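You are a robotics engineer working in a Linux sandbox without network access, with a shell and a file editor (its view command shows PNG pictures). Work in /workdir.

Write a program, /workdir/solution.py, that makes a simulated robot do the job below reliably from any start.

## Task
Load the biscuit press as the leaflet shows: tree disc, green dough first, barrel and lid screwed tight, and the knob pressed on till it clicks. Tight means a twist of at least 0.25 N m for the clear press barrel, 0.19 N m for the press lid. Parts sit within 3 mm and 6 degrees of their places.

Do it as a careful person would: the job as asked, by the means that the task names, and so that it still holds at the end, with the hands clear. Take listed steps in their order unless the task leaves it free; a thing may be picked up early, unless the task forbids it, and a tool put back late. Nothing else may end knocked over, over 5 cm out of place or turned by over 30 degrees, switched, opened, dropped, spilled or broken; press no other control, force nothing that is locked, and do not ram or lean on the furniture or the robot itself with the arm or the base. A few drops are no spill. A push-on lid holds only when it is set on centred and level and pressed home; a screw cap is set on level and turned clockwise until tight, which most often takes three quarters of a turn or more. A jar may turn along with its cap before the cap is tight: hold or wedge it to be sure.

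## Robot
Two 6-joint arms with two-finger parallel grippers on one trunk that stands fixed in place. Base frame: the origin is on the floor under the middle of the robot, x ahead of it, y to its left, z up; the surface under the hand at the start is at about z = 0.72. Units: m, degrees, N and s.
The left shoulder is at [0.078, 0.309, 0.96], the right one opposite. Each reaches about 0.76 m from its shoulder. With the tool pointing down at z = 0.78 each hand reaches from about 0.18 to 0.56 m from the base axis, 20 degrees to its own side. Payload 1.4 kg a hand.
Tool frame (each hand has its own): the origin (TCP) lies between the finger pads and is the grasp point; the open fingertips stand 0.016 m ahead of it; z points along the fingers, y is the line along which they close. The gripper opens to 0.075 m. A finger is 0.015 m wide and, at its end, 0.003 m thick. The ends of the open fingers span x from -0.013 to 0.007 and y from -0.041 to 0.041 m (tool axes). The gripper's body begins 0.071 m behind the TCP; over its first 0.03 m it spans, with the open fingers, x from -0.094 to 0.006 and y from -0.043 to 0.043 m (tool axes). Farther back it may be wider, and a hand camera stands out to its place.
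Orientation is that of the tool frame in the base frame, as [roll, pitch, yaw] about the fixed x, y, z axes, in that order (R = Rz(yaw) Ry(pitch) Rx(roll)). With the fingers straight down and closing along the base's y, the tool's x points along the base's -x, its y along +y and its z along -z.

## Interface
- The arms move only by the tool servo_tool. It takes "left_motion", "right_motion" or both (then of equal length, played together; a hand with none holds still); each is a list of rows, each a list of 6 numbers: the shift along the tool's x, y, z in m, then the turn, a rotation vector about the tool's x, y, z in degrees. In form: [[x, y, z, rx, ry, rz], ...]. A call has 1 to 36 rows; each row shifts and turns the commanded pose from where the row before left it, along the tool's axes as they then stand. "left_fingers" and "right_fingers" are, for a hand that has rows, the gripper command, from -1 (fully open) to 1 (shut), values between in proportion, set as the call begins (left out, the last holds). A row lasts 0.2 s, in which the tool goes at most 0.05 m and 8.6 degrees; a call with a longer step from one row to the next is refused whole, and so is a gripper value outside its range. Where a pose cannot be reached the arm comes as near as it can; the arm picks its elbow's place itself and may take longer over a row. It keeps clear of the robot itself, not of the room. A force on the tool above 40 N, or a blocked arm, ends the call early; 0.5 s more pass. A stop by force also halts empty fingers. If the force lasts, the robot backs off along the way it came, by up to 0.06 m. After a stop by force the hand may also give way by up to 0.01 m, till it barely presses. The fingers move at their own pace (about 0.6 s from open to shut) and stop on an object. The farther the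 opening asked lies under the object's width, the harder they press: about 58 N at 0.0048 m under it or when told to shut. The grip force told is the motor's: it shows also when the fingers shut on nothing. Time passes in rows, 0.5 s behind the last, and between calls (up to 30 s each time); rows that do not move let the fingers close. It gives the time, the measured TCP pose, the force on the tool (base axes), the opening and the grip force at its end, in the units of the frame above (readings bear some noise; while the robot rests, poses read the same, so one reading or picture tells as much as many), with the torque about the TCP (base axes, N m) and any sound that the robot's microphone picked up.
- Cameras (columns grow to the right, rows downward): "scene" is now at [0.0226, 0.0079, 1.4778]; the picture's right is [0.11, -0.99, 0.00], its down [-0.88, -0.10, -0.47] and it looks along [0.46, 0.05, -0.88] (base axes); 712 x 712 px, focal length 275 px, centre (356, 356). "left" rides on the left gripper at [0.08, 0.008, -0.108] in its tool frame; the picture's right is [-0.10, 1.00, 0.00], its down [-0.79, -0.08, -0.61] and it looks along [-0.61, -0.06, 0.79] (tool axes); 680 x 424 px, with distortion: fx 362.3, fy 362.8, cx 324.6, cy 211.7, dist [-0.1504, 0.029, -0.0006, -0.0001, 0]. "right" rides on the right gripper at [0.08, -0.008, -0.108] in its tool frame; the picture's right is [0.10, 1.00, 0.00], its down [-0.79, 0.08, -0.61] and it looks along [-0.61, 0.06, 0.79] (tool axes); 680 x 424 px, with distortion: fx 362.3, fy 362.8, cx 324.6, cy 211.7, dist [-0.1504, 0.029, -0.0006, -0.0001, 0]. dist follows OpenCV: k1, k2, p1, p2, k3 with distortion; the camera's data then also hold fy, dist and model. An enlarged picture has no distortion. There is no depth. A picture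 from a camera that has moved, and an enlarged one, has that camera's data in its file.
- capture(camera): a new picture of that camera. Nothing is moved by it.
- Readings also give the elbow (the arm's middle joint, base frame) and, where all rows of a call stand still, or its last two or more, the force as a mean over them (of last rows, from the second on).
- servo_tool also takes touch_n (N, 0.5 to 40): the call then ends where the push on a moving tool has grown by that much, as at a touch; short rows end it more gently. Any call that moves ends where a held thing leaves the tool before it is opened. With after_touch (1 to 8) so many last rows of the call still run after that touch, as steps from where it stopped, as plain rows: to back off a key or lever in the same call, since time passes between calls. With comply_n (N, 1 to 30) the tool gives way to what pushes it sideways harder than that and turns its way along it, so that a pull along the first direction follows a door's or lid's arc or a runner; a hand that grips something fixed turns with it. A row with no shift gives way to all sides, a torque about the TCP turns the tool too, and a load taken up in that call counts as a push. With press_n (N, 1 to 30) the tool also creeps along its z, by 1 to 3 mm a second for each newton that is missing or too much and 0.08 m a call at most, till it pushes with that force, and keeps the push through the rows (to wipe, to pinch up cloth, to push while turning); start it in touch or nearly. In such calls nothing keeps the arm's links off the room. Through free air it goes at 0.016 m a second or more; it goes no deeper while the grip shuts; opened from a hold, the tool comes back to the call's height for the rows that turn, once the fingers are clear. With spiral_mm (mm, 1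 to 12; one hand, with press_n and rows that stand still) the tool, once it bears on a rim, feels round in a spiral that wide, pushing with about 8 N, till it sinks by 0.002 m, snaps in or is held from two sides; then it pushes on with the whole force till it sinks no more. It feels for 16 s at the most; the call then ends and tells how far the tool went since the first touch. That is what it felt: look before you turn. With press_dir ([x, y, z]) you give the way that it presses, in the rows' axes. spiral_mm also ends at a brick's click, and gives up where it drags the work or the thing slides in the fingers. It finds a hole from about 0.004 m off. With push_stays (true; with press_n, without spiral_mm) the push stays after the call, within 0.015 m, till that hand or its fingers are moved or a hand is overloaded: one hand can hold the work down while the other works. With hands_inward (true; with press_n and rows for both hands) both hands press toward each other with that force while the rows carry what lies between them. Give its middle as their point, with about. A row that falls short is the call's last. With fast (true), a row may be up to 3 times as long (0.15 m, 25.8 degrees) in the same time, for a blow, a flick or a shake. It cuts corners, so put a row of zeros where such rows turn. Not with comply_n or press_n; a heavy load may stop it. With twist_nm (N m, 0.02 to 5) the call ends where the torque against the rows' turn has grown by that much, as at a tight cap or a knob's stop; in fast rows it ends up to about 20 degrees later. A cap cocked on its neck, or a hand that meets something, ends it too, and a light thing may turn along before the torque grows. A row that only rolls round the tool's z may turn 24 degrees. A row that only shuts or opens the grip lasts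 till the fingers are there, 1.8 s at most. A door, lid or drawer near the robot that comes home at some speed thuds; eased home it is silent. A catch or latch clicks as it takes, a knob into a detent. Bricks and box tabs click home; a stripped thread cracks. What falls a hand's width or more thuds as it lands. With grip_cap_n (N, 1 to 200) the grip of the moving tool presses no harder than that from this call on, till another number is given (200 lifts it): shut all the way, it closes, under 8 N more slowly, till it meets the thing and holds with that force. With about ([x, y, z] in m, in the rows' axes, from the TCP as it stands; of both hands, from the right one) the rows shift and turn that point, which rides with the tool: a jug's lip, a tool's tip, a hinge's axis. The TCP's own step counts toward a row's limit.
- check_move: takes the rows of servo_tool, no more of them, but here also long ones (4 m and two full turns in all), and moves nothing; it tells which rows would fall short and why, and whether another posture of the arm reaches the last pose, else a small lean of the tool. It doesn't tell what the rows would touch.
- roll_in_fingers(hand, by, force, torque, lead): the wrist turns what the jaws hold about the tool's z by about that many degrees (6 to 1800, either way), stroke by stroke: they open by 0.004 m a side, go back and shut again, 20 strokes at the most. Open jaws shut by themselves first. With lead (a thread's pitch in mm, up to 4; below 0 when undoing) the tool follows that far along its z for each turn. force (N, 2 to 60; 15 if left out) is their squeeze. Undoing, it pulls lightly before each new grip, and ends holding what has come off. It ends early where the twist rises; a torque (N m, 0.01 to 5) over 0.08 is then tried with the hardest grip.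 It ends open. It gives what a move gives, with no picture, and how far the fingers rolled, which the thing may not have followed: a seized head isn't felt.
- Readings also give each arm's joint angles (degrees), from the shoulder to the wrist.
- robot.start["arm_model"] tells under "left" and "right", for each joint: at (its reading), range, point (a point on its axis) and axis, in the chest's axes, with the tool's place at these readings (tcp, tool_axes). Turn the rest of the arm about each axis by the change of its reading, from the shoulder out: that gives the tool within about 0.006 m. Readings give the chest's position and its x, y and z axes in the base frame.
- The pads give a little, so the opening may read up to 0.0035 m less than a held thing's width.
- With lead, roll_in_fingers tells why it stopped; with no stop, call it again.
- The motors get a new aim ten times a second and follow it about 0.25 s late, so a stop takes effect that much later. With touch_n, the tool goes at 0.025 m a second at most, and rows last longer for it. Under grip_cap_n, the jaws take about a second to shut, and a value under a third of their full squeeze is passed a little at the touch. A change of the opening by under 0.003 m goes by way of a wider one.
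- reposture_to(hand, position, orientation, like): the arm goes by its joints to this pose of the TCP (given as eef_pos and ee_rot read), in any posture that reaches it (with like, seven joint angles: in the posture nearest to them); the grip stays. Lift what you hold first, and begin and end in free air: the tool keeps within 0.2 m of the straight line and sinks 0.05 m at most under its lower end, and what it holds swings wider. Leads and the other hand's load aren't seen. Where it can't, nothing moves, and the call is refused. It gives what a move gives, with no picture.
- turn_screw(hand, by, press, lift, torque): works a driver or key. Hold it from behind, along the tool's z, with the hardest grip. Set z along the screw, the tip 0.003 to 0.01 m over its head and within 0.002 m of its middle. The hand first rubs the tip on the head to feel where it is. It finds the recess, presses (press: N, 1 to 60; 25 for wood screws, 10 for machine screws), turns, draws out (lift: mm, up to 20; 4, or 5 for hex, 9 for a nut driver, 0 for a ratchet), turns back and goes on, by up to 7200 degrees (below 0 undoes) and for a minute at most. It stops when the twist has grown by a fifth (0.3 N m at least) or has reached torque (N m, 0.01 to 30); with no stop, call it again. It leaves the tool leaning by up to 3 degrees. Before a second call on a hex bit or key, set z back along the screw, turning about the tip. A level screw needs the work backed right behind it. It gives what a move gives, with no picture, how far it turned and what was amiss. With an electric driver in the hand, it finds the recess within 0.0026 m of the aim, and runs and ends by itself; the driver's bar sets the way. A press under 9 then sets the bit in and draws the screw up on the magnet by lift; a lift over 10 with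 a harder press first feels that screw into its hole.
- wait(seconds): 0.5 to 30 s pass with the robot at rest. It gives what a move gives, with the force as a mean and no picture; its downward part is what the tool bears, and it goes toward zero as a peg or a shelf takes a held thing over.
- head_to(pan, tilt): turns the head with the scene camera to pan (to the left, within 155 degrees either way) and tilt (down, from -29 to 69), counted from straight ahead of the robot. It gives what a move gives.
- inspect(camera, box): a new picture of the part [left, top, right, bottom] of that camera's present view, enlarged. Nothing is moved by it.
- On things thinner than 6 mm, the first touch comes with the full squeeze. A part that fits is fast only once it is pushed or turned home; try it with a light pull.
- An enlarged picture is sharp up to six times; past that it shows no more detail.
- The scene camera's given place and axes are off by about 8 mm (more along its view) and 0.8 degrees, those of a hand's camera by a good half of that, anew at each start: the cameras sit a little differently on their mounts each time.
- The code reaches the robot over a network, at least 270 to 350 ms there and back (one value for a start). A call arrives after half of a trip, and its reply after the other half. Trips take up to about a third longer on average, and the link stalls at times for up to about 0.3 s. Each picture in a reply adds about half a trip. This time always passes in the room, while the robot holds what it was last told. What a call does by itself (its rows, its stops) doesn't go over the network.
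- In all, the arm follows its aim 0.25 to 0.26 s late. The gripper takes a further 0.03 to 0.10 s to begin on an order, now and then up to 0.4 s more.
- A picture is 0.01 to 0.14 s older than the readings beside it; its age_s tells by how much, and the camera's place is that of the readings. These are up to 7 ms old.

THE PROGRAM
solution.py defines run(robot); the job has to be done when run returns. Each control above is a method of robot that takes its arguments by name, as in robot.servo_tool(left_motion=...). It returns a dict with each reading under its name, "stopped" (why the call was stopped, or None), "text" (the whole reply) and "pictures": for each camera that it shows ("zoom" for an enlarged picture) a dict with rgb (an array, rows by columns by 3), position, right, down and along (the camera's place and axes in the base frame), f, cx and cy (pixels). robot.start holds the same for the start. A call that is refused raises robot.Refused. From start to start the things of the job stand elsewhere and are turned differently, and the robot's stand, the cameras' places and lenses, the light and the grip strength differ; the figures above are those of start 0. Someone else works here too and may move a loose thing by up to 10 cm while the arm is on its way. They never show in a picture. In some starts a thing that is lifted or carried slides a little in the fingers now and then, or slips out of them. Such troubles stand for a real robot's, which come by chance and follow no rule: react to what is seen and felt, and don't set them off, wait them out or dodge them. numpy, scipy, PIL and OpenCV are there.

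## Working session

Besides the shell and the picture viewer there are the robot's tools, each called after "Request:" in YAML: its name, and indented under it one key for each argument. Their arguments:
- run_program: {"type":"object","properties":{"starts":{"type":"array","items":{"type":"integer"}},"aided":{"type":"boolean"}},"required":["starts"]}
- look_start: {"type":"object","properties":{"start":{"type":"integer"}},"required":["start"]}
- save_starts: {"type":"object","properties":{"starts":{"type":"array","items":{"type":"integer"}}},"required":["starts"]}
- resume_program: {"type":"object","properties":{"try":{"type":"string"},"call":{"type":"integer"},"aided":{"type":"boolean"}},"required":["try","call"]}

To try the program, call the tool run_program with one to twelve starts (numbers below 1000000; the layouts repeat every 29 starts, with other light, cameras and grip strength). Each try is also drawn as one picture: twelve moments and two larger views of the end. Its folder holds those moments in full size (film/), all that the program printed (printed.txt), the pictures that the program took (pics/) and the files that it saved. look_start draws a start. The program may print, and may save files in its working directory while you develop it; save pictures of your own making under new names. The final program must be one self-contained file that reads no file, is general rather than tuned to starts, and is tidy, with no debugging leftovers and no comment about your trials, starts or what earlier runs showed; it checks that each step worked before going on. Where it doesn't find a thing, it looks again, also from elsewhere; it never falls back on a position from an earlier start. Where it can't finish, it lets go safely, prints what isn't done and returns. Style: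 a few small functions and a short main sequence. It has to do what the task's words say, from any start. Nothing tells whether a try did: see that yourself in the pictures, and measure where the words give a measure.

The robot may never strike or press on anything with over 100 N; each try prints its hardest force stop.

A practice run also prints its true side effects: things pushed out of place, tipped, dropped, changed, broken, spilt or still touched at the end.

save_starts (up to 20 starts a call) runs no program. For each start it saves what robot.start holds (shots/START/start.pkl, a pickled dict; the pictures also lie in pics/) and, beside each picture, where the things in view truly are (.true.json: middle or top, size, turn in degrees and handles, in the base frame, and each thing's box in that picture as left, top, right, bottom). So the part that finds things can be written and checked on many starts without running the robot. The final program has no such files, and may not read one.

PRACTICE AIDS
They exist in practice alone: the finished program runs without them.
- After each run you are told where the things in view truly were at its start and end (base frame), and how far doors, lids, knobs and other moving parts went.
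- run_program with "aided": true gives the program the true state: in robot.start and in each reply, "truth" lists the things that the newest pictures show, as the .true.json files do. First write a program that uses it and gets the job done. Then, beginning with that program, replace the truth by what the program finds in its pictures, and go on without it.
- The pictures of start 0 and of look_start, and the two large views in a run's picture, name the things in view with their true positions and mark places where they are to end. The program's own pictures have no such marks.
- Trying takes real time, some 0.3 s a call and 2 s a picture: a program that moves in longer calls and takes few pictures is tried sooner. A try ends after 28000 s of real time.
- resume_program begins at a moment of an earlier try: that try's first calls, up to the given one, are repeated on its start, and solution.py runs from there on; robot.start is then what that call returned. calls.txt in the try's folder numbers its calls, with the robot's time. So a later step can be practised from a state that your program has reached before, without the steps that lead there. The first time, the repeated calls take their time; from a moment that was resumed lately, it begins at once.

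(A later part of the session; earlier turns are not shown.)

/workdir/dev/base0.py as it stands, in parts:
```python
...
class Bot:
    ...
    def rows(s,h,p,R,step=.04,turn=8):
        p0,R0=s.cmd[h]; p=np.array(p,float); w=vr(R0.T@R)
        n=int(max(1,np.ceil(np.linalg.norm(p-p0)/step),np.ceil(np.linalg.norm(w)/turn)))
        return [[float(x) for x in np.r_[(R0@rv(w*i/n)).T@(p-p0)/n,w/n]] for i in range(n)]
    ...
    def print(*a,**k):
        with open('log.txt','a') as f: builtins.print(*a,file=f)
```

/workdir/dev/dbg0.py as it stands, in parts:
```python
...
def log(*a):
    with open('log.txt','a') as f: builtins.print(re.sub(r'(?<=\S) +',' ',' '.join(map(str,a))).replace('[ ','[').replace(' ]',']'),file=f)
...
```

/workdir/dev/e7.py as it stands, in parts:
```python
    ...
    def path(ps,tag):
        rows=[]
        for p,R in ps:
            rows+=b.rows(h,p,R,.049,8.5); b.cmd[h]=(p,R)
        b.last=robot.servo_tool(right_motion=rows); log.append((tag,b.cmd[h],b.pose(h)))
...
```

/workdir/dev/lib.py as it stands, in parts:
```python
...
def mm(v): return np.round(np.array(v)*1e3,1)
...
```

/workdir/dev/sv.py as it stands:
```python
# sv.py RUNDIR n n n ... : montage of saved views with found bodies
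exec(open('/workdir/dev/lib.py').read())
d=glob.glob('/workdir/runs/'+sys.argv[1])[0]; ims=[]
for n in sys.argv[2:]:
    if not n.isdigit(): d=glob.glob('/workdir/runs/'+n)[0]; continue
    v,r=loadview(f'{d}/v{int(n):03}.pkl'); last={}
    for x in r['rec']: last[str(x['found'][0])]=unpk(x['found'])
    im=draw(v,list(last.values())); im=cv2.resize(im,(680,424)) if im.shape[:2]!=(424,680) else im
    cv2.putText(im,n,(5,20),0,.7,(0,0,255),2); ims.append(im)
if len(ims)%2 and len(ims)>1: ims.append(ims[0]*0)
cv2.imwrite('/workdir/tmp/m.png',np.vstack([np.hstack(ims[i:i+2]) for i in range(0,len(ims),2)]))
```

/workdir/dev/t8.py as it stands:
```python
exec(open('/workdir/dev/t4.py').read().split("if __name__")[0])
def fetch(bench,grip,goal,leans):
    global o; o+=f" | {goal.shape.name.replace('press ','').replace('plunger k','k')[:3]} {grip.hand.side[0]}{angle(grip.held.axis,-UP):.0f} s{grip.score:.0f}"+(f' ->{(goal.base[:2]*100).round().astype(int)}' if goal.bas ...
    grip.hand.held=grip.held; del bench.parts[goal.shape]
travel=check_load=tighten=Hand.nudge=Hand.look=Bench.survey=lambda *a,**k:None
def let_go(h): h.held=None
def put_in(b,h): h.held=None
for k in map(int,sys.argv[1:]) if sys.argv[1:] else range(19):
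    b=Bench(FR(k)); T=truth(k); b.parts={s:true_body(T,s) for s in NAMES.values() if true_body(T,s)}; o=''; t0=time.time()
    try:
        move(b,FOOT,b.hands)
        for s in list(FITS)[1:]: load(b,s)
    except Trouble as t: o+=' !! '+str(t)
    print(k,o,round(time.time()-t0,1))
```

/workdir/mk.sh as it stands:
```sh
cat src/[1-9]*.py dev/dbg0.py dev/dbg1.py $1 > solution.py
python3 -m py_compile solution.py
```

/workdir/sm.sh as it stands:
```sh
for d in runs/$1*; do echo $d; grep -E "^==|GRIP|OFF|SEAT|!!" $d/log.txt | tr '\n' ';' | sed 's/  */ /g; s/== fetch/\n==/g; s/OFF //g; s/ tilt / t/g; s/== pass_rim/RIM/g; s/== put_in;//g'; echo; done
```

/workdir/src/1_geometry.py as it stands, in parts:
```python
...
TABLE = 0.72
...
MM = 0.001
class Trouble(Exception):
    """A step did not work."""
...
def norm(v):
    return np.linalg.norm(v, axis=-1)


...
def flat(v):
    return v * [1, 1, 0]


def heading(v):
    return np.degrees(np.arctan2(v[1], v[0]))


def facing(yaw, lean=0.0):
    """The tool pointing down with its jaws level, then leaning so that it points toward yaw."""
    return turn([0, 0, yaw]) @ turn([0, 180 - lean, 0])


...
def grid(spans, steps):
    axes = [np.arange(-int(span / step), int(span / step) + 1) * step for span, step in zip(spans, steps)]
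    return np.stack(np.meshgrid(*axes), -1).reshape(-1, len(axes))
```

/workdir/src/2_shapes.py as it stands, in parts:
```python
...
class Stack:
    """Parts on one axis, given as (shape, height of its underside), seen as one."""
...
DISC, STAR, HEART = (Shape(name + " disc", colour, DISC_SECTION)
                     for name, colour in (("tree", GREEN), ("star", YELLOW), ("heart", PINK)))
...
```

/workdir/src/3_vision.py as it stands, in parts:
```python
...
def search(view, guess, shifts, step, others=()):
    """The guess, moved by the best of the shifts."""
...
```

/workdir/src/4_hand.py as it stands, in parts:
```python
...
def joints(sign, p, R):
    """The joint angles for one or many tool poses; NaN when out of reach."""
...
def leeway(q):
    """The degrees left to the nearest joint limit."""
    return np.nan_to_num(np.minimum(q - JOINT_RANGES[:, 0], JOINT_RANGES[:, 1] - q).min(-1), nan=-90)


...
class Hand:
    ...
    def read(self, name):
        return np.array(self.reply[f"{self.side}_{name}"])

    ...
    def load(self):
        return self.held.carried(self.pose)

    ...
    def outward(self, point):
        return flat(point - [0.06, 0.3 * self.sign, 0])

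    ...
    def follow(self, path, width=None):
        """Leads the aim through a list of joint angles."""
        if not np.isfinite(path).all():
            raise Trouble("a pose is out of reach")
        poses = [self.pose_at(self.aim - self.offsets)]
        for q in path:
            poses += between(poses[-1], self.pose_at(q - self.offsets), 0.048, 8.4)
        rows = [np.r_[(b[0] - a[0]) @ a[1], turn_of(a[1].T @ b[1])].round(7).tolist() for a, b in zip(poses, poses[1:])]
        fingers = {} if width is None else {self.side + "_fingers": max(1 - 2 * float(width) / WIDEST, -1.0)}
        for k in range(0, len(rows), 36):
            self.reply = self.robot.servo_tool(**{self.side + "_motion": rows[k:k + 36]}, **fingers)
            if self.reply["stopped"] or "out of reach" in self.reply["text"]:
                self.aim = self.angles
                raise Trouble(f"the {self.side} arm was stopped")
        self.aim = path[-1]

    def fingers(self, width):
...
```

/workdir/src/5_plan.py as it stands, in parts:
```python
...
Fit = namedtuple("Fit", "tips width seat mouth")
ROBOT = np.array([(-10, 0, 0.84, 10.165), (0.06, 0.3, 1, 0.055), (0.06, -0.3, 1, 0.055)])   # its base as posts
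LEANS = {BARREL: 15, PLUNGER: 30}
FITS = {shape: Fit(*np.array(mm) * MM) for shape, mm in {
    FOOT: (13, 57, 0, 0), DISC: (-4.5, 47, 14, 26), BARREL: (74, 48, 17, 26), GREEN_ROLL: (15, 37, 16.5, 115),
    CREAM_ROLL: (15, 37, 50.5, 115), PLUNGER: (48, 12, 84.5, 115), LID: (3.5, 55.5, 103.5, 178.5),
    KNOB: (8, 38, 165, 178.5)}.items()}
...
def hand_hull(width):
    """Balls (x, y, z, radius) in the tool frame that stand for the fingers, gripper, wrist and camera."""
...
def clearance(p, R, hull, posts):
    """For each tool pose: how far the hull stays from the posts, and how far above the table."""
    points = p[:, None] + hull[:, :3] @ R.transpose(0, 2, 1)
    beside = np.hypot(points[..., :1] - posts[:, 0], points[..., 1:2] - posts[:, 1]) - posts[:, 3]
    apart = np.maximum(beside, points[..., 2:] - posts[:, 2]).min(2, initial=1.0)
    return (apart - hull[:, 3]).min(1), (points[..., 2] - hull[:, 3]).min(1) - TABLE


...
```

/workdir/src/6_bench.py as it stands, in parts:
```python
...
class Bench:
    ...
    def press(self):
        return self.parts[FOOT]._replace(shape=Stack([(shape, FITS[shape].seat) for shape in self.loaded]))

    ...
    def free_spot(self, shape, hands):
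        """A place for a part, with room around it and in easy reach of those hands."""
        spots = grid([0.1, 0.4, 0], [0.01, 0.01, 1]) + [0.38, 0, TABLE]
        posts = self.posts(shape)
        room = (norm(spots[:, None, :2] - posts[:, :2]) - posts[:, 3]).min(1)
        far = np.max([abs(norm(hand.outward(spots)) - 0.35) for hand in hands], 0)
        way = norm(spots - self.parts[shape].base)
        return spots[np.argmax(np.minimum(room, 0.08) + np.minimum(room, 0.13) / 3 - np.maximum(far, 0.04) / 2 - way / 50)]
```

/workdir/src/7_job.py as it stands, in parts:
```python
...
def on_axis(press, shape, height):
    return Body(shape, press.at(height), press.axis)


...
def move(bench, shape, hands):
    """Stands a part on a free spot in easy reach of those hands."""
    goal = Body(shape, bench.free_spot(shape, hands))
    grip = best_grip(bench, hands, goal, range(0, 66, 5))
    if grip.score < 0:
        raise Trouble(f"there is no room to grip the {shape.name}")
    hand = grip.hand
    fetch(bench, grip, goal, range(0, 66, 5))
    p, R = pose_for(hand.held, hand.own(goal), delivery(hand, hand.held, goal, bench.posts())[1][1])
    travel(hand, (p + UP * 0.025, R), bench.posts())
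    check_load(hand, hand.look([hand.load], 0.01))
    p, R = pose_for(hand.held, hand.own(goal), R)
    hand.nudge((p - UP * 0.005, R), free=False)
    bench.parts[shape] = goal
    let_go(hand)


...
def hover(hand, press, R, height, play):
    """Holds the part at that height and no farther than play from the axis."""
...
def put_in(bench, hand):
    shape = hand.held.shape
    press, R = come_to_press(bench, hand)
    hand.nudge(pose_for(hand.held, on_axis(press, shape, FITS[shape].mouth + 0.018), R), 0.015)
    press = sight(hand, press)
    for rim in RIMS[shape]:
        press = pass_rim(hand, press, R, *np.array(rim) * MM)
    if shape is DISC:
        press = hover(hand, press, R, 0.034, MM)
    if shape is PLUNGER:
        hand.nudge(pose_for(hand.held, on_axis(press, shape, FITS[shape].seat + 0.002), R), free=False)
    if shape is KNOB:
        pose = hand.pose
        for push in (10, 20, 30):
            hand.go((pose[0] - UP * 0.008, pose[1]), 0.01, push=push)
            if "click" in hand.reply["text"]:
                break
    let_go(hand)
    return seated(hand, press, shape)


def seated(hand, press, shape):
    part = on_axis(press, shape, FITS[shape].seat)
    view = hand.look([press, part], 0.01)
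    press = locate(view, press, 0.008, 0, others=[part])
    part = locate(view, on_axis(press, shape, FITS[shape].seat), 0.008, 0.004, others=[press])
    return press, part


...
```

```bash
cd /workdir; for k in 11 14; do tail -4 runs/027_start$k/log.txt | cut -c1-330; done; grep -B8 "SEAT tree" runs/027_start14/log.txt | cut -c1-200;  python3 dev/sv.py 027_start14 $(grep -B1 "SEAT tree" runs/027_start14/log.txt | grep -o 'see@[0-9]*' | cut -d@ -f2) $(grep -B1 "SEAT press barrel" runs/027_start14/log.txt | grep -o 'see@[0-9]*' | cut -d@ -f2 | sed -n 2p)
```

```text
#72 t116.0 r [277.3 8.9 831.5] F[0 0 0] T[-0.01, -0.01, -0.01] w75.0 g0 
#73 t117.7 r [277.3 8.5 831.4] F[1 0 0] T[-0.03, -0.01, 0.0] w46.5 g60 {'right_fingers': 1.0} |tree [288, -6, 736] y-75.0 t0 |barrel [288, -6, 791] y-56.0 t0
#74 t119.3 r [274.4 8.9 828.8] F[1 1 12] T[0.1, -0.23, 0.0] w46.5 g61 right hand out of reach, approached as far as the arm can: row 4 (row 4: the arm would meet the robot's body; short by 0.012 m and 2.0 degrees) |tree [288, -6, 736] y-76.0 t0 |barrel [288, -6, 790] y-56.0 t0
!! TROUBLE tighten the right arm was stopped
#129 t224.6 l [290.8 13.9 820.4] F[-2 0 28] T[0.01, -0.69, 0.08] w45.9 g55 |tree [294, 15, 736] y-80.0 t0 |barrel [294, 14, 787] y135.0 t0
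#130 t226.3 l [288. 16.1 818.4] F[-1 -2 28] T[-0.1, -0.61, 0.02] w45.9 g55 |tree [294, 15, 735] y-80.0 t0 |barrel [294, 14, 786] y104.0 t0
#131 t227.9 l [287.1 17.9 817.3] F[-2 -2 27] T[0.52, -0.02, 0.08] w45.9 g56 left hand out of reach, approached as far as the arm can: row 4 (row 4: the arm would meet the robot's body; short by 0.002 m and 3.0 degrees) |tree [294, 15, 736] y-80.0 t0 |barrel [294, 14, 786] y77.0 t0
!! TROUBLE tighten the left arm was stopped
#37 t63.0 l [288.6 11.7 763.4] F[-1 1 1] T[0.01, -0.04, 0.03] w45.5 g57 |tree [293, 9, 755] y-79.0 t0
   see@38 tree disc [297.1 12.8 752.8] a[-0.3 0.1] m1.00 d [-0. -0. -0.]
   see@38 press [296.7 13.4 719.] a[-0.3 0.2] m0.96 d [-0.2 0.6 -0.4]
   OFF [0.3 -0.7 33.8] tilt 0.1
#39 t64.9 l [288.4 11.3 763.7] F[-1 1 -1] T[0.02, -0.02, -0.02] w45.5 g56 
#40 t66.2 l [290.7 11.9 766.2] F[-1 1 1] T[-0.03, 0.04, 0.01] w74.2 g0 {'left_fingers': -1.0} |foot [287, 6, 744] y133.0 t20 |tree [286, 5, 746] y-79.0 t20
   see@41 press [297.8 14.3 719.7] a[-1. 0.3] m0.41 d [1. 0.9 0.6]
   see@41 tree disc [301.1 0.9 732.7] a[-0.9 2.1] m0.25 d [3.3 -13.6 -0.9]
   SEAT tree disc [3.3 -13.6 12.8] tilt 1.9 0.25
```

View /workdir/tmp/m.png

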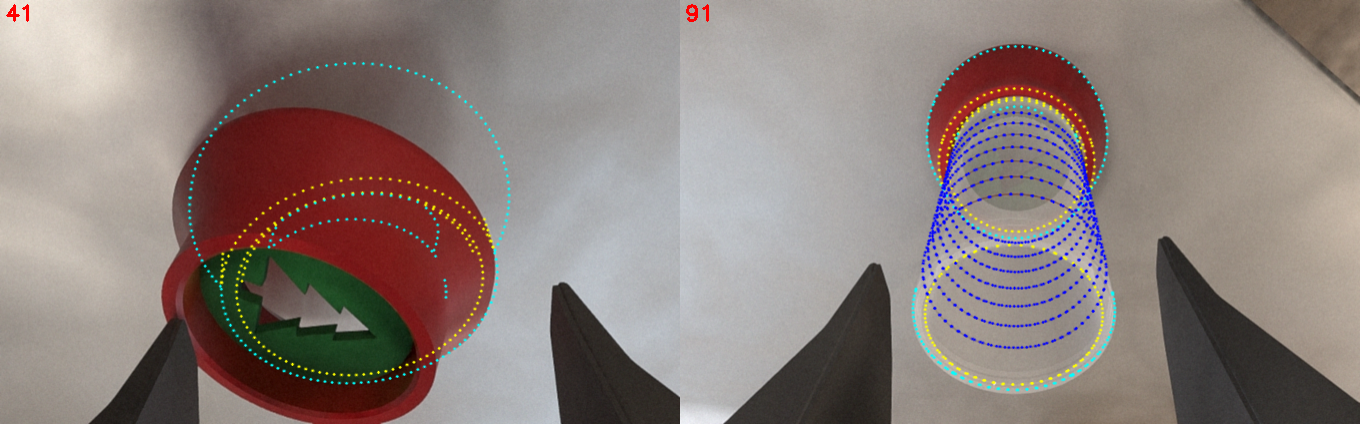

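```bash
cd /workdir; python3 - <<'EOF'
exec(open('/workdir/dev/lib.py').read())
import re
D=[]
with open('runs/026_start11/cm.pkl','rb') as f:
    try:
        while 1: D.append(pickle.load(f))
    except EOFError: pass
xs=np.arange(.38,.15,-.01); H=hand_hull(.075); C=[]
for lean,dy,y,z,t in D:
    m=re.search(r"rows? (\d+)[^:;]*: the arm would meet",t)
    if not m or int(m.group(1))==1: continue
    x=xs[int(m.group(1))-1]; p=np.array([x,y,z]); R=facing(heading(flat(p-[.06,-.3,0]))+dy,lean)
    C.append((lean,dy,y,z,x,p,R,leeway(joints(-1,p,R))))
P=np.array([c[5] for c in C]); Rs=np.array([c[6] for c in C]); res=[]
for fx in np.arange(.12,.2,.005):
  for top in np.arange(.78,.94,.01):
    for rs in np.arange(.03,.12,.01):
      for fx2 in (.06,.08,.1,.12,.14):
        posts=np.array([(-10,0,top,10+fx),(-10,0,1,10+fx2),(.06,-.3,1,rs)]); a=clearance(P,Rs,H,posts)[0]+.005
        res.append((np.mean(np.minimum(np.where(a>0,2*a,-a),.04)),fx,top,rs,fx2))
res.sort(); print(np.round(res[:4],3)); _,fx,top,rs,fx2=res[0]
a=clearance(P,Rs,H,np.array([(-10,0,top,10+fx),(-10,0,1,10+fx2),(.06,-.3,1,rs)]))[0]; a0=clearance(P,Rs,H,ROBOT)[0]
print(np.percentile(a*1e3,[0,10,50,90,100]).round(),np.percentile(a0*1e3,[0,10,50,90,100]).round())
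for c,x,x0 in zip(C,a,a0):
    if x>.006: print(c[:4],round(c[4],2),round(c[7]),mm(x),mm(x0))
EOF
```

```text
[[0.015 0.16  0.86  0.05  0.06 ]
 [0.015 0.16  0.85  0.05  0.06 ]
 [0.015 0.155 0.86  0.05  0.06 ]
 [0.015 0.165 0.85  0.05  0.06 ]]
[-82. -36. -11.   1. 123.] [-76. -33. -13.   4. 129.]
(0, 0, -0.3, 0.92) 0.18 21 12.0 12.0
(0, 90, -0.15, 0.82) 0.24 27 8.1 11.0
(0, 90, -0.47, 0.82) 0.2 24 7.2 9.5
(0, -90, -0.04, 0.82) 0.29 35 52.0 72.0
(0, -90, -0.04, 0.86) 0.28 35 68.0 72.7
(0, -90, -0.04, 0.92) 0.34 20 123.0 128.7
(15, 0, -0.04, 0.735) 0.32 50 40.5 35.5
```

```bash
cd /workdir; python3 - <<'EOF'
s=open('src/4_hand.py').read()
s=s.replace('''            self.reply = self.robot.servo_tool(**{self.side + "_motion": rows[k:k + 36]}, **fingers)
            if self.reply["stopped"] or "out of reach" in self.reply["text"]:
                self.aim = self.angles
                raise Trouble(f"the {self.side} arm was stopped")
        self.aim = path[-1]
''','''            motion = {self.side + "_motion": rows[k:k + 36]}
            if len(rows) > 2 and "fall short" in self.robot.check_move(**motion)["text"]:
                raise Trouble("a pose is out of reach")
            self.reply = self.robot.servo_tool(**motion, **fingers)
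            if self.reply["stopped"]:
                self.aim = self.angles
                raise Trouble(f"the {self.side} arm was stopped")
            self.aim = joints(self.sign, *poses[:k + 37][-1]) + self.offsets
''')
open('src/4_hand.py','w').write(s)
s=open('src/5_plan.py').read()
s=s.replace("(-10, 0, 0.84, 10.165), (0.06, 0.3, 1, 0.055), (0.06, -0.3, 1, 0.055)","(-10, 0, 0.86, 10.16), (0.06, 0.3, 1, 0.05), (0.06, -0.3, 1, 0.05)")
s=s.replace("DISC: (-4.5,","DISC: (-4,")
open('src/5_plan.py','w').write(s)
s=open('src/6_bench.py').read()
s=s.replace("grid([0.1, 0.4, 0], [0.01, 0.01, 1]) + [0.38, 0, TABLE]","grid([0.08, 0.4, 0], [0.01, 0.01, 1]) + [0.4, 0, TABLE]")
s=s.replace("far = np.max([abs(norm(hand.outward(spots)) - 0.35) for hand in hands], 0)","far = abs(np.array([norm(hand.outward(spots)) for hand in hands]) - 0.35)")
s=s.replace("- np.maximum(far, 0.04) / 2 - way / 50)","- np.maximum(far.max(0), 0.04) / 3 - np.maximum(far.min(0), 0.06) * 2 - way / 50)")
open('src/6_bench.py','w').write(s)
s=open('src/7_job.py').read()
s=s.replace("range(0, 66, 5)","range(-30, 66, 5)")
s=s.replace("press = hover(hand, press, R, 0.034, MM)","tips = (hand_hull(0)[:6, :3] - hand.held.base) @ hand.held.axis\n        press = hover(hand, press, R, FITS[DISC].mouth + 0.005 - tips.min(), MM)")
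s=s.replace('''    part = on_axis(press, shape, FITS[shape].seat)
    view''','''    press = press._replace(shape=Stack([part for part in press.shape.parts if part[0] is not shape]))
    part = on_axis(press, shape, FITS[shape].seat)
    view''')
open('src/7_job.py','w').write(s)
s=open('dev/dbg0.py').read()
s=s.replace("            if h:\n","            if name=='check_move':\n                if 'short' in L['text'] or n<12: log(f'#{n}',L['text'][:200])\n            elif h:\n")
open('dev/dbg0.py','w').write(s)
EOF
python3 dev/t8.py | sed 's/ s5[0-9]//g'; sh mk.sh
```

```text
0  | foo r15 ->[32  0] | tre l15 | bar l40 ->[44 19] | bar l15 | gre l20 | cre l15 | plu r15 | lid r30 | kno l50 s46 ->[44 19] | kno l15 2.9
1  | foo l15 ->[32  0] | tre l15 | bar r25 ->[ 42 -15] | bar r15 | gre l45 | cre l45 | plu l15 | lid l15 | kno l25 2.3
2  | foo l15 ->[32  0] | tre l15 | bar l50 ->[39 40] | bar l15 | gre l15 !! there is no room to grip the cream dough roll 1.9
3  | foo l15 ->[32  0] | tre l15 | bar l25 ->[44 29] | bar l15 | gre l15 | cre l15 | plu l30 | lid r20 | kno r15 2.7
4  | foo r5 ->[32  4] | tre l45 | bar r15 | gre r30 | cre l20 | plu r15 | lid r15 | kno l15 1.8
5  | foo l35 ->[32 -9] | tre l15 | bar r15 | gre r0 | cre l15 | plu r15 | lid r15 | kno r20 2.3
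6  | foo r0 ->[32 -7] | tre l25 | bar r15 | gre l45 | cre l20 | plu r45 ->[ 43 -27] | plu r15 | lid r15 | kno r20 2.2
7  | foo r15 ->[ 32 -15] | tre r20 | bar r35 ->[ 37 -31] | bar r15 | gre r5 | cre r30 | plu r15 | lid r15 | kno r15 2.4
8  | foo r15 ->[32 13] | tre l15 | bar r25 ->[ 36 -40] | bar r15 | gre r30 | cre l15 | plu r25 | lid r35 | kno r25 2.5
9  | foo r15 ->[32  0] | tre l15 | bar l25 ->[33 15] | bar l15 | gre r35 | cre l45 | plu l20 | lid l15 | kno l15 2.2
10  | foo r10 ->[32  6] | tre l15 | bar r5 | gre l30 | cre r15 | plu r15 | lid r15 | kno r40 2.1
11  | foo r20 ->[32  0] | tre l10 | bar r15 | gre l35 | cre l20 | plu r30 | lid r15 | kno l10 2.2
12  | foo r15 ->[32 -3] | tre l15 | bar r15 | gre l25 | cre r40 s42 | plu l15 | lid l20 | kno l15 2.0
13  | foo l15 ->[35  1] | tre l15 | bar r35 ->[ 45 -30] | bar r15 | gre l25 | cre r25 | plu r15 | lid l0 s48 | kno r15 2.4
14  | foo l25 ->[32  0] | tre l15 | bar r40 ->[ 39 -34] | bar r15 | gre l45 | cre r45 | plu r15 | lid r15 | kno r15 1.6
15  | foo l0 ->[32 -6] | tre l15 | bar l15 | gre l15 | cre l30 s49 ->[36 38] | cre l15 | plu r40 ->[ 43 -19] | plu r15 | lid l15 | kno l25 2.6
16  | foo r15 ->[32  0] | tre l15 | bar l15 | gre l15 | cre l30 s49 ->[32 14] | cre l15 | plu r20 | lid l25 | kno l15 2.3
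17  | foo l15 ->[ 32 -11] | tre r15 | bar r15 | gre l20 | cre l15 | plu r30 | lid r15 | kno l20 1.6
18  | foo r10 ->[36 -3] | tre r15 | bar r30 ->[ 45 -30] | bar r15 | gre l10 | cre l20 | plu r15 | lid l15 | kno r20 2.0
```

Request:
run_program:
  starts: [14,11]
  aided: true

```text
start 14: the program ran to its end; ended at 427 s after 329 calls; force stops 0; side effects: none; picture: runs/028_start14/film.png
truly, at the start (base frame, m): biscuit press foot middle [0.541, 0.042, 0.733], turned 163.0 degrees; tree disc middle [0.4, 0.22, 0.741], turned -58.0 degrees; green dough roll middle [0.712, 0.281, 0.737], turned 55.0 degrees; cream dough roll middle [0.645, -0.044, 0.737], turned 102.0 degrees; press plunger middle [0.535, -0.381, 0.767], turned 96.0 degrees; clear press barrel middle [0.652, -0.173, 0.769], turned 163.0 degrees; press lid middle [0.406, -0.178, 0.728], turned 29.0 degrees; plunger knob middle [0.557, -0.173, 0.733], turned 152.0 degrees; star disc middle [0.443, 0.152, 0.741], turned -58.0 degrees; disc holder middle [0.4, 0.22, 0.73], turned 32.0 degrees; heart disc middle [0.358, 0.288, 0.741], turned -58.0 degrees; dough board middle [0.61, 0.21, 0.724], turned 0.0 degrees
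truly, at the end (base frame, m): biscuit press foot middle [0.24, 0.454, 0.733], turned -153.0 degrees; tree disc middle [0.239, 0.454, 0.735], turned -7.0 degrees; green dough roll middle [0.241, 0.453, 0.754], turned 121.0 degrees; cream dough roll middle [0.343, -0.03, 0.737], turned 131.0 degrees; press plunger middle [0.535, -0.381, 0.767], turned 96.0 degrees; clear press barrel middle [0.24, 0.454, 0.786], turned 41.0 degrees; press lid middle [0.406, -0.178, 0.728], turned 29.0 degrees; plunger knob middle [0.557, -0.173, 0.733], turned 152.0 degrees; star disc middle [0.443, 0.152, 0.741], turned -58.0 degrees; disc holder middle [0.4, 0.22, 0.73], turned 32.0 degrees; heart disc middle [0.358, 0.288, 0.741], turned -58.0 degrees; dough board middle [0.61, 0.21, 0.724], turned 0.0 degrees
TROUBLE there is no room to grip the cream dough roll

start 11: the program ran to its end; ended at 317 s after 263 calls; force stops 0; side effects: press dough green is still touched; picture: runs/028_start11/film.png
truly, at the start (base frame, m): biscuit press foot middle [0.348, -0.154, 0.733], turned 93.0 degrees; tree disc middle [0.365, 0.176, 0.741], turned -66.0 degrees; green dough roll middle [0.623, 0.073, 0.737], turned -51.0 degrees; cream dough roll middle [0.576, 0.271, 0.745], turned 20.0 degrees; press plunger middle [0.631, -0.175, 0.767], turned 131.0 degrees; clear press barrel middle [0.444, -0.155, 0.769], turned -86.0 degrees; press lid middle [0.524, -0.136, 0.728], turned 69.0 degrees; plunger knob middle [0.42, 0.013, 0.733], turned 119.0 degrees; star disc middle [0.398, 0.104, 0.741], turned -66.0 degrees; disc holder middle [0.365, 0.176, 0.73], turned 24.0 degrees; heart disc middle [0.332, 0.249, 0.741], turned -66.0 degrees; dough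 board middle [0.569, 0.243, 0.724], turned 8.0 degrees
truly, at the end (base frame, m): biscuit press foot middle [0.318, 0.015, 0.733], turned 116.0 degrees; tree disc middle [0.318, 0.016, 0.735], turned -136.0 degrees; green dough roll middle [0.333, -0.016, 0.856], turned -83.0 degrees; cream dough roll middle [0.576, 0.271, 0.745], turned 20.0 degrees; press plunger middle [0.631, -0.175, 0.767], turned 131.0 degrees; clear press barrel middle [0.318, 0.015, 0.786], turned 68.0 degrees; press lid middle [0.524, -0.136, 0.728], turned 69.0 degrees; plunger knob middle [0.42, 0.013, 0.733], turned 119.0 degrees; star disc middle [0.398, 0.104, 0.741], turned -66.0 degrees; disc holder middle [0.365, 0.176, 0.73], turned 24.0 degrees; heart disc middle [0.332, 0.249, 0.741], turned -66.0 degrees; dough board middle [0.569, 0.243, 0.724], turned 8.0 degrees
TROUBLE the press is not seen where it should be
```

```bash
cd /workdir; sh sm.sh 028; head -3 runs/028_start11/log.txt
```

```text
runs/028_start11
 GRIP r 25 s55;
== press foot; GRIP r 25 s55; GRIP l 15 s58;
== tree disc; GRIP l 15 s58;== put_in ; [1.2 2. 44.2] t0.4; [1.4 1.7 36.3] t0.1; [-0.3 0.5 36.3] t0.0; SEAT tree disc [-0.1 -0.3 13.4] t0.2 0.98; GRIP r 15 s59;
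== press barrel; GRIP r 15 s59;== put_in ; [5.2 1.1 41.4] t0.4;RIM [26. 1.3 4.]; [-0.7 -0.7 28.3] t0.3; [2. 3.9 24.3] t0.9; [1.9 4. 27.2] t0.7; [-0.8 0.9 27.9] t0.1; [0.2 0.2 20.1] t0.6; SEAT press barrel [0.2 0.2 20.1] t0.6 0.57;== tighten ; SEAT press barrel [0.5 0.3 19.] t0.4 0.7; SEAT press barrel [0.5 0.3 17.5] t0.4 0.67; SEAT press barrel [0.5 0.3 16.1] t0.4 0.66; SEAT press barrel [0.5 0.3 14.6] t0.3 0.65; SEAT press barrel [0.5 -0.2 14.6] t0.3 0.71; GRIP l 35 s56;
== green dough roll; GRIP l 40 s55;== put_in ; [2.9 4.1 125.5] t1.0;RIM [115. 1.8 8.]; [-0. 0.2 118.] t0.1; [-4.4 10.8 117.5] t6.9; [-4.4 12.6 117.8] t12.1; [6.1 -13.3 118.2] t10.2; [0.5 -2.4 117.6] t2.6; [0. -0.1 119.] t0.0; [-3.7 10.5 117.6] t5.6; [-4.5 11.5 118.] t7.9; [-4.7 12.5 117.6] t3.1; [-2.7 4.9 115.9] t1.4; [-2. 3.9 115.8] t1.5;!! TROUBLE pass_rim the press is not seen where it should be;
runs/028_start14
 GRIP l 25 s58;
== press foot; GRIP l 25 s58; GRIP l 15 s58;
== tree disc; GRIP l 15 s58;== put_in ; [0.5 1.1 43.2] t0.3; [0.2 0.8 37.1] t0.4; SEAT tree disc [0.1 0.5 13.8] t0.4 0.99; GRIP l 0 s-inf; GRIP r 40 s53;
== press barrel; GRIP r 45 s52; GRIP r 15 s59;
== press barrel; GRIP r 15 s59;== put_in ; [1.7 -0.9 42.] t0.5;RIM [26. 1.3 4.]; [-0.6 -0.7 28.8] t0.2; [0.3 0.2 20.] t0.6; SEAT press barrel [0.2 0.3 20.] t0.6 0.64;== tighten ; SEAT press barrel [0.4 0.2 19.4] t0.5 0.65; SEAT press barrel [0.4 0.2 17.9] t0.5 0.66; SEAT press barrel [0.4 0.3 16.3] t0.5 0.64; SEAT press barrel [0.4 0.2 14.9] t0.5 0.61; SEAT press barrel [0.4 -0.1 14.8] t0.5 0.69; GRIP l 45 s52;
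== green dough roll; GRIP l 45 s51;== put_in ; [-2.7 -0.9 130.] t0.9;RIM [115. 1.8 8.]; [-0.4 -0.5 117.1] t0.1; [-1.7 3.1 114.4] t4.9; [-0.8 1.2 112.3] t9.7; [-3.1 -0.1 118.5] t2.5; [0.5 -3.6 117.7] t11.3; [1.8 1.3 121.] t0.6; [0.3 -0.4 119.7] t0.2; [-2.6 9.3 116.5] t4.4; [-1.6 2.8 113.9] t6.2; [2.2 -3.5 118.] t6.3; [1.4 0.1 120.] t0.4; [-2.9 9.4 116.6] t4.1; [-1. 5.1 114.8] t5.5; [1.2 -6.9 115.2] t5.5; [1.3 1.3 119.8] t0.5; [0.2 2.5 114.1] t4.8; [0.2 2. 113.2] t7.3; [-0.8 -4.8 116.1] t7.3; [0.9 1.7 118.6] t0.4; [-0.2 -0.7 119.3] t0.2; [-3.7 7.8 116.3] t4.3; [-1.3 2.6 113.6] t6.8; [0. -0.3 116.8] t5.0; [0. -0.2 102.8] t0.4; SEAT green dough roll [-9. -11.1 6.7] t1.9 0.29; GRIP l 0 s-inf; GRIP r 50 s54;
== cream dough roll; GRIP r 50 s53; GRIP l 0 s-inf;
== cream dough roll; GRIP l 0 s-inf;!! TROUBLE fetch there is no room to grip the cream dough roll;
#3 every row is in reach
#4 t5.5 l [305.1 498.3 974.3] F[2 1 1] T[0.09, -0.01, 0.03] w75.0 g0 
#6 every row is in reach
```

```bash
cd /workdir; ls; ls src dev runs | head -150; wc -l src/*.py
```

```text
__pycache__
dev
lg.sh
mk.sh
mkx.sh
pics
runs
shots
sm.sh
solution.py
src
start0
tmp
dev:
base0.py
bundle.py
ctl.py
dbg0.py
dbg1.py
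e1.py
e2.py
e3.py
e4.py
e5.py
e6.py
e7.py
finger.py
kinfit.py
lib.py
mont.py
plot.py
rings.py
shape.py
sv.py
t1.py
t2.py
t3.py
t4.py
t5.py
t6.py
t7.py
t8.py
vis0.py
x0.py
x1.py
x2.py
x3.py
y0.py
y1.py
y2.py
y3.py

runs:
002_start0
003_start0
004_start10
005_start13
005_start42
005_start71
006_start13
007_start13
007_start8
008_start0
008_start1
008_start12
008_start13
008_start14
008_start15
008_start16
008_start17
008_start4
008_start6
008_start7
008_start9
009_start11
010_start11
011_start8
012_start11
012_start8
013_start11
014_start11
015_start0
015_start11
016_start11
017_start11
018_start0
018_start11
019_start0
019_start11
019_start14
020_start14
021_start14
021_start9
022_start14
023_start14
024_start14
025_start11
025_start14
026_start11
027_start11
027_start14
028_start11
028_start14

src:
1_geometry.py
2_shapes.py
3_vision.py
4_hand.py
5_plan.py
6_bench.py
7_job.py
   82 src/1_geometry.py
  132 src/2_shapes.py
  153 src/3_vision.py
  198 src/4_hand.py
  122 src/5_plan.py
   33 src/6_bench.py
  219 src/7_job.py
  939 total
```

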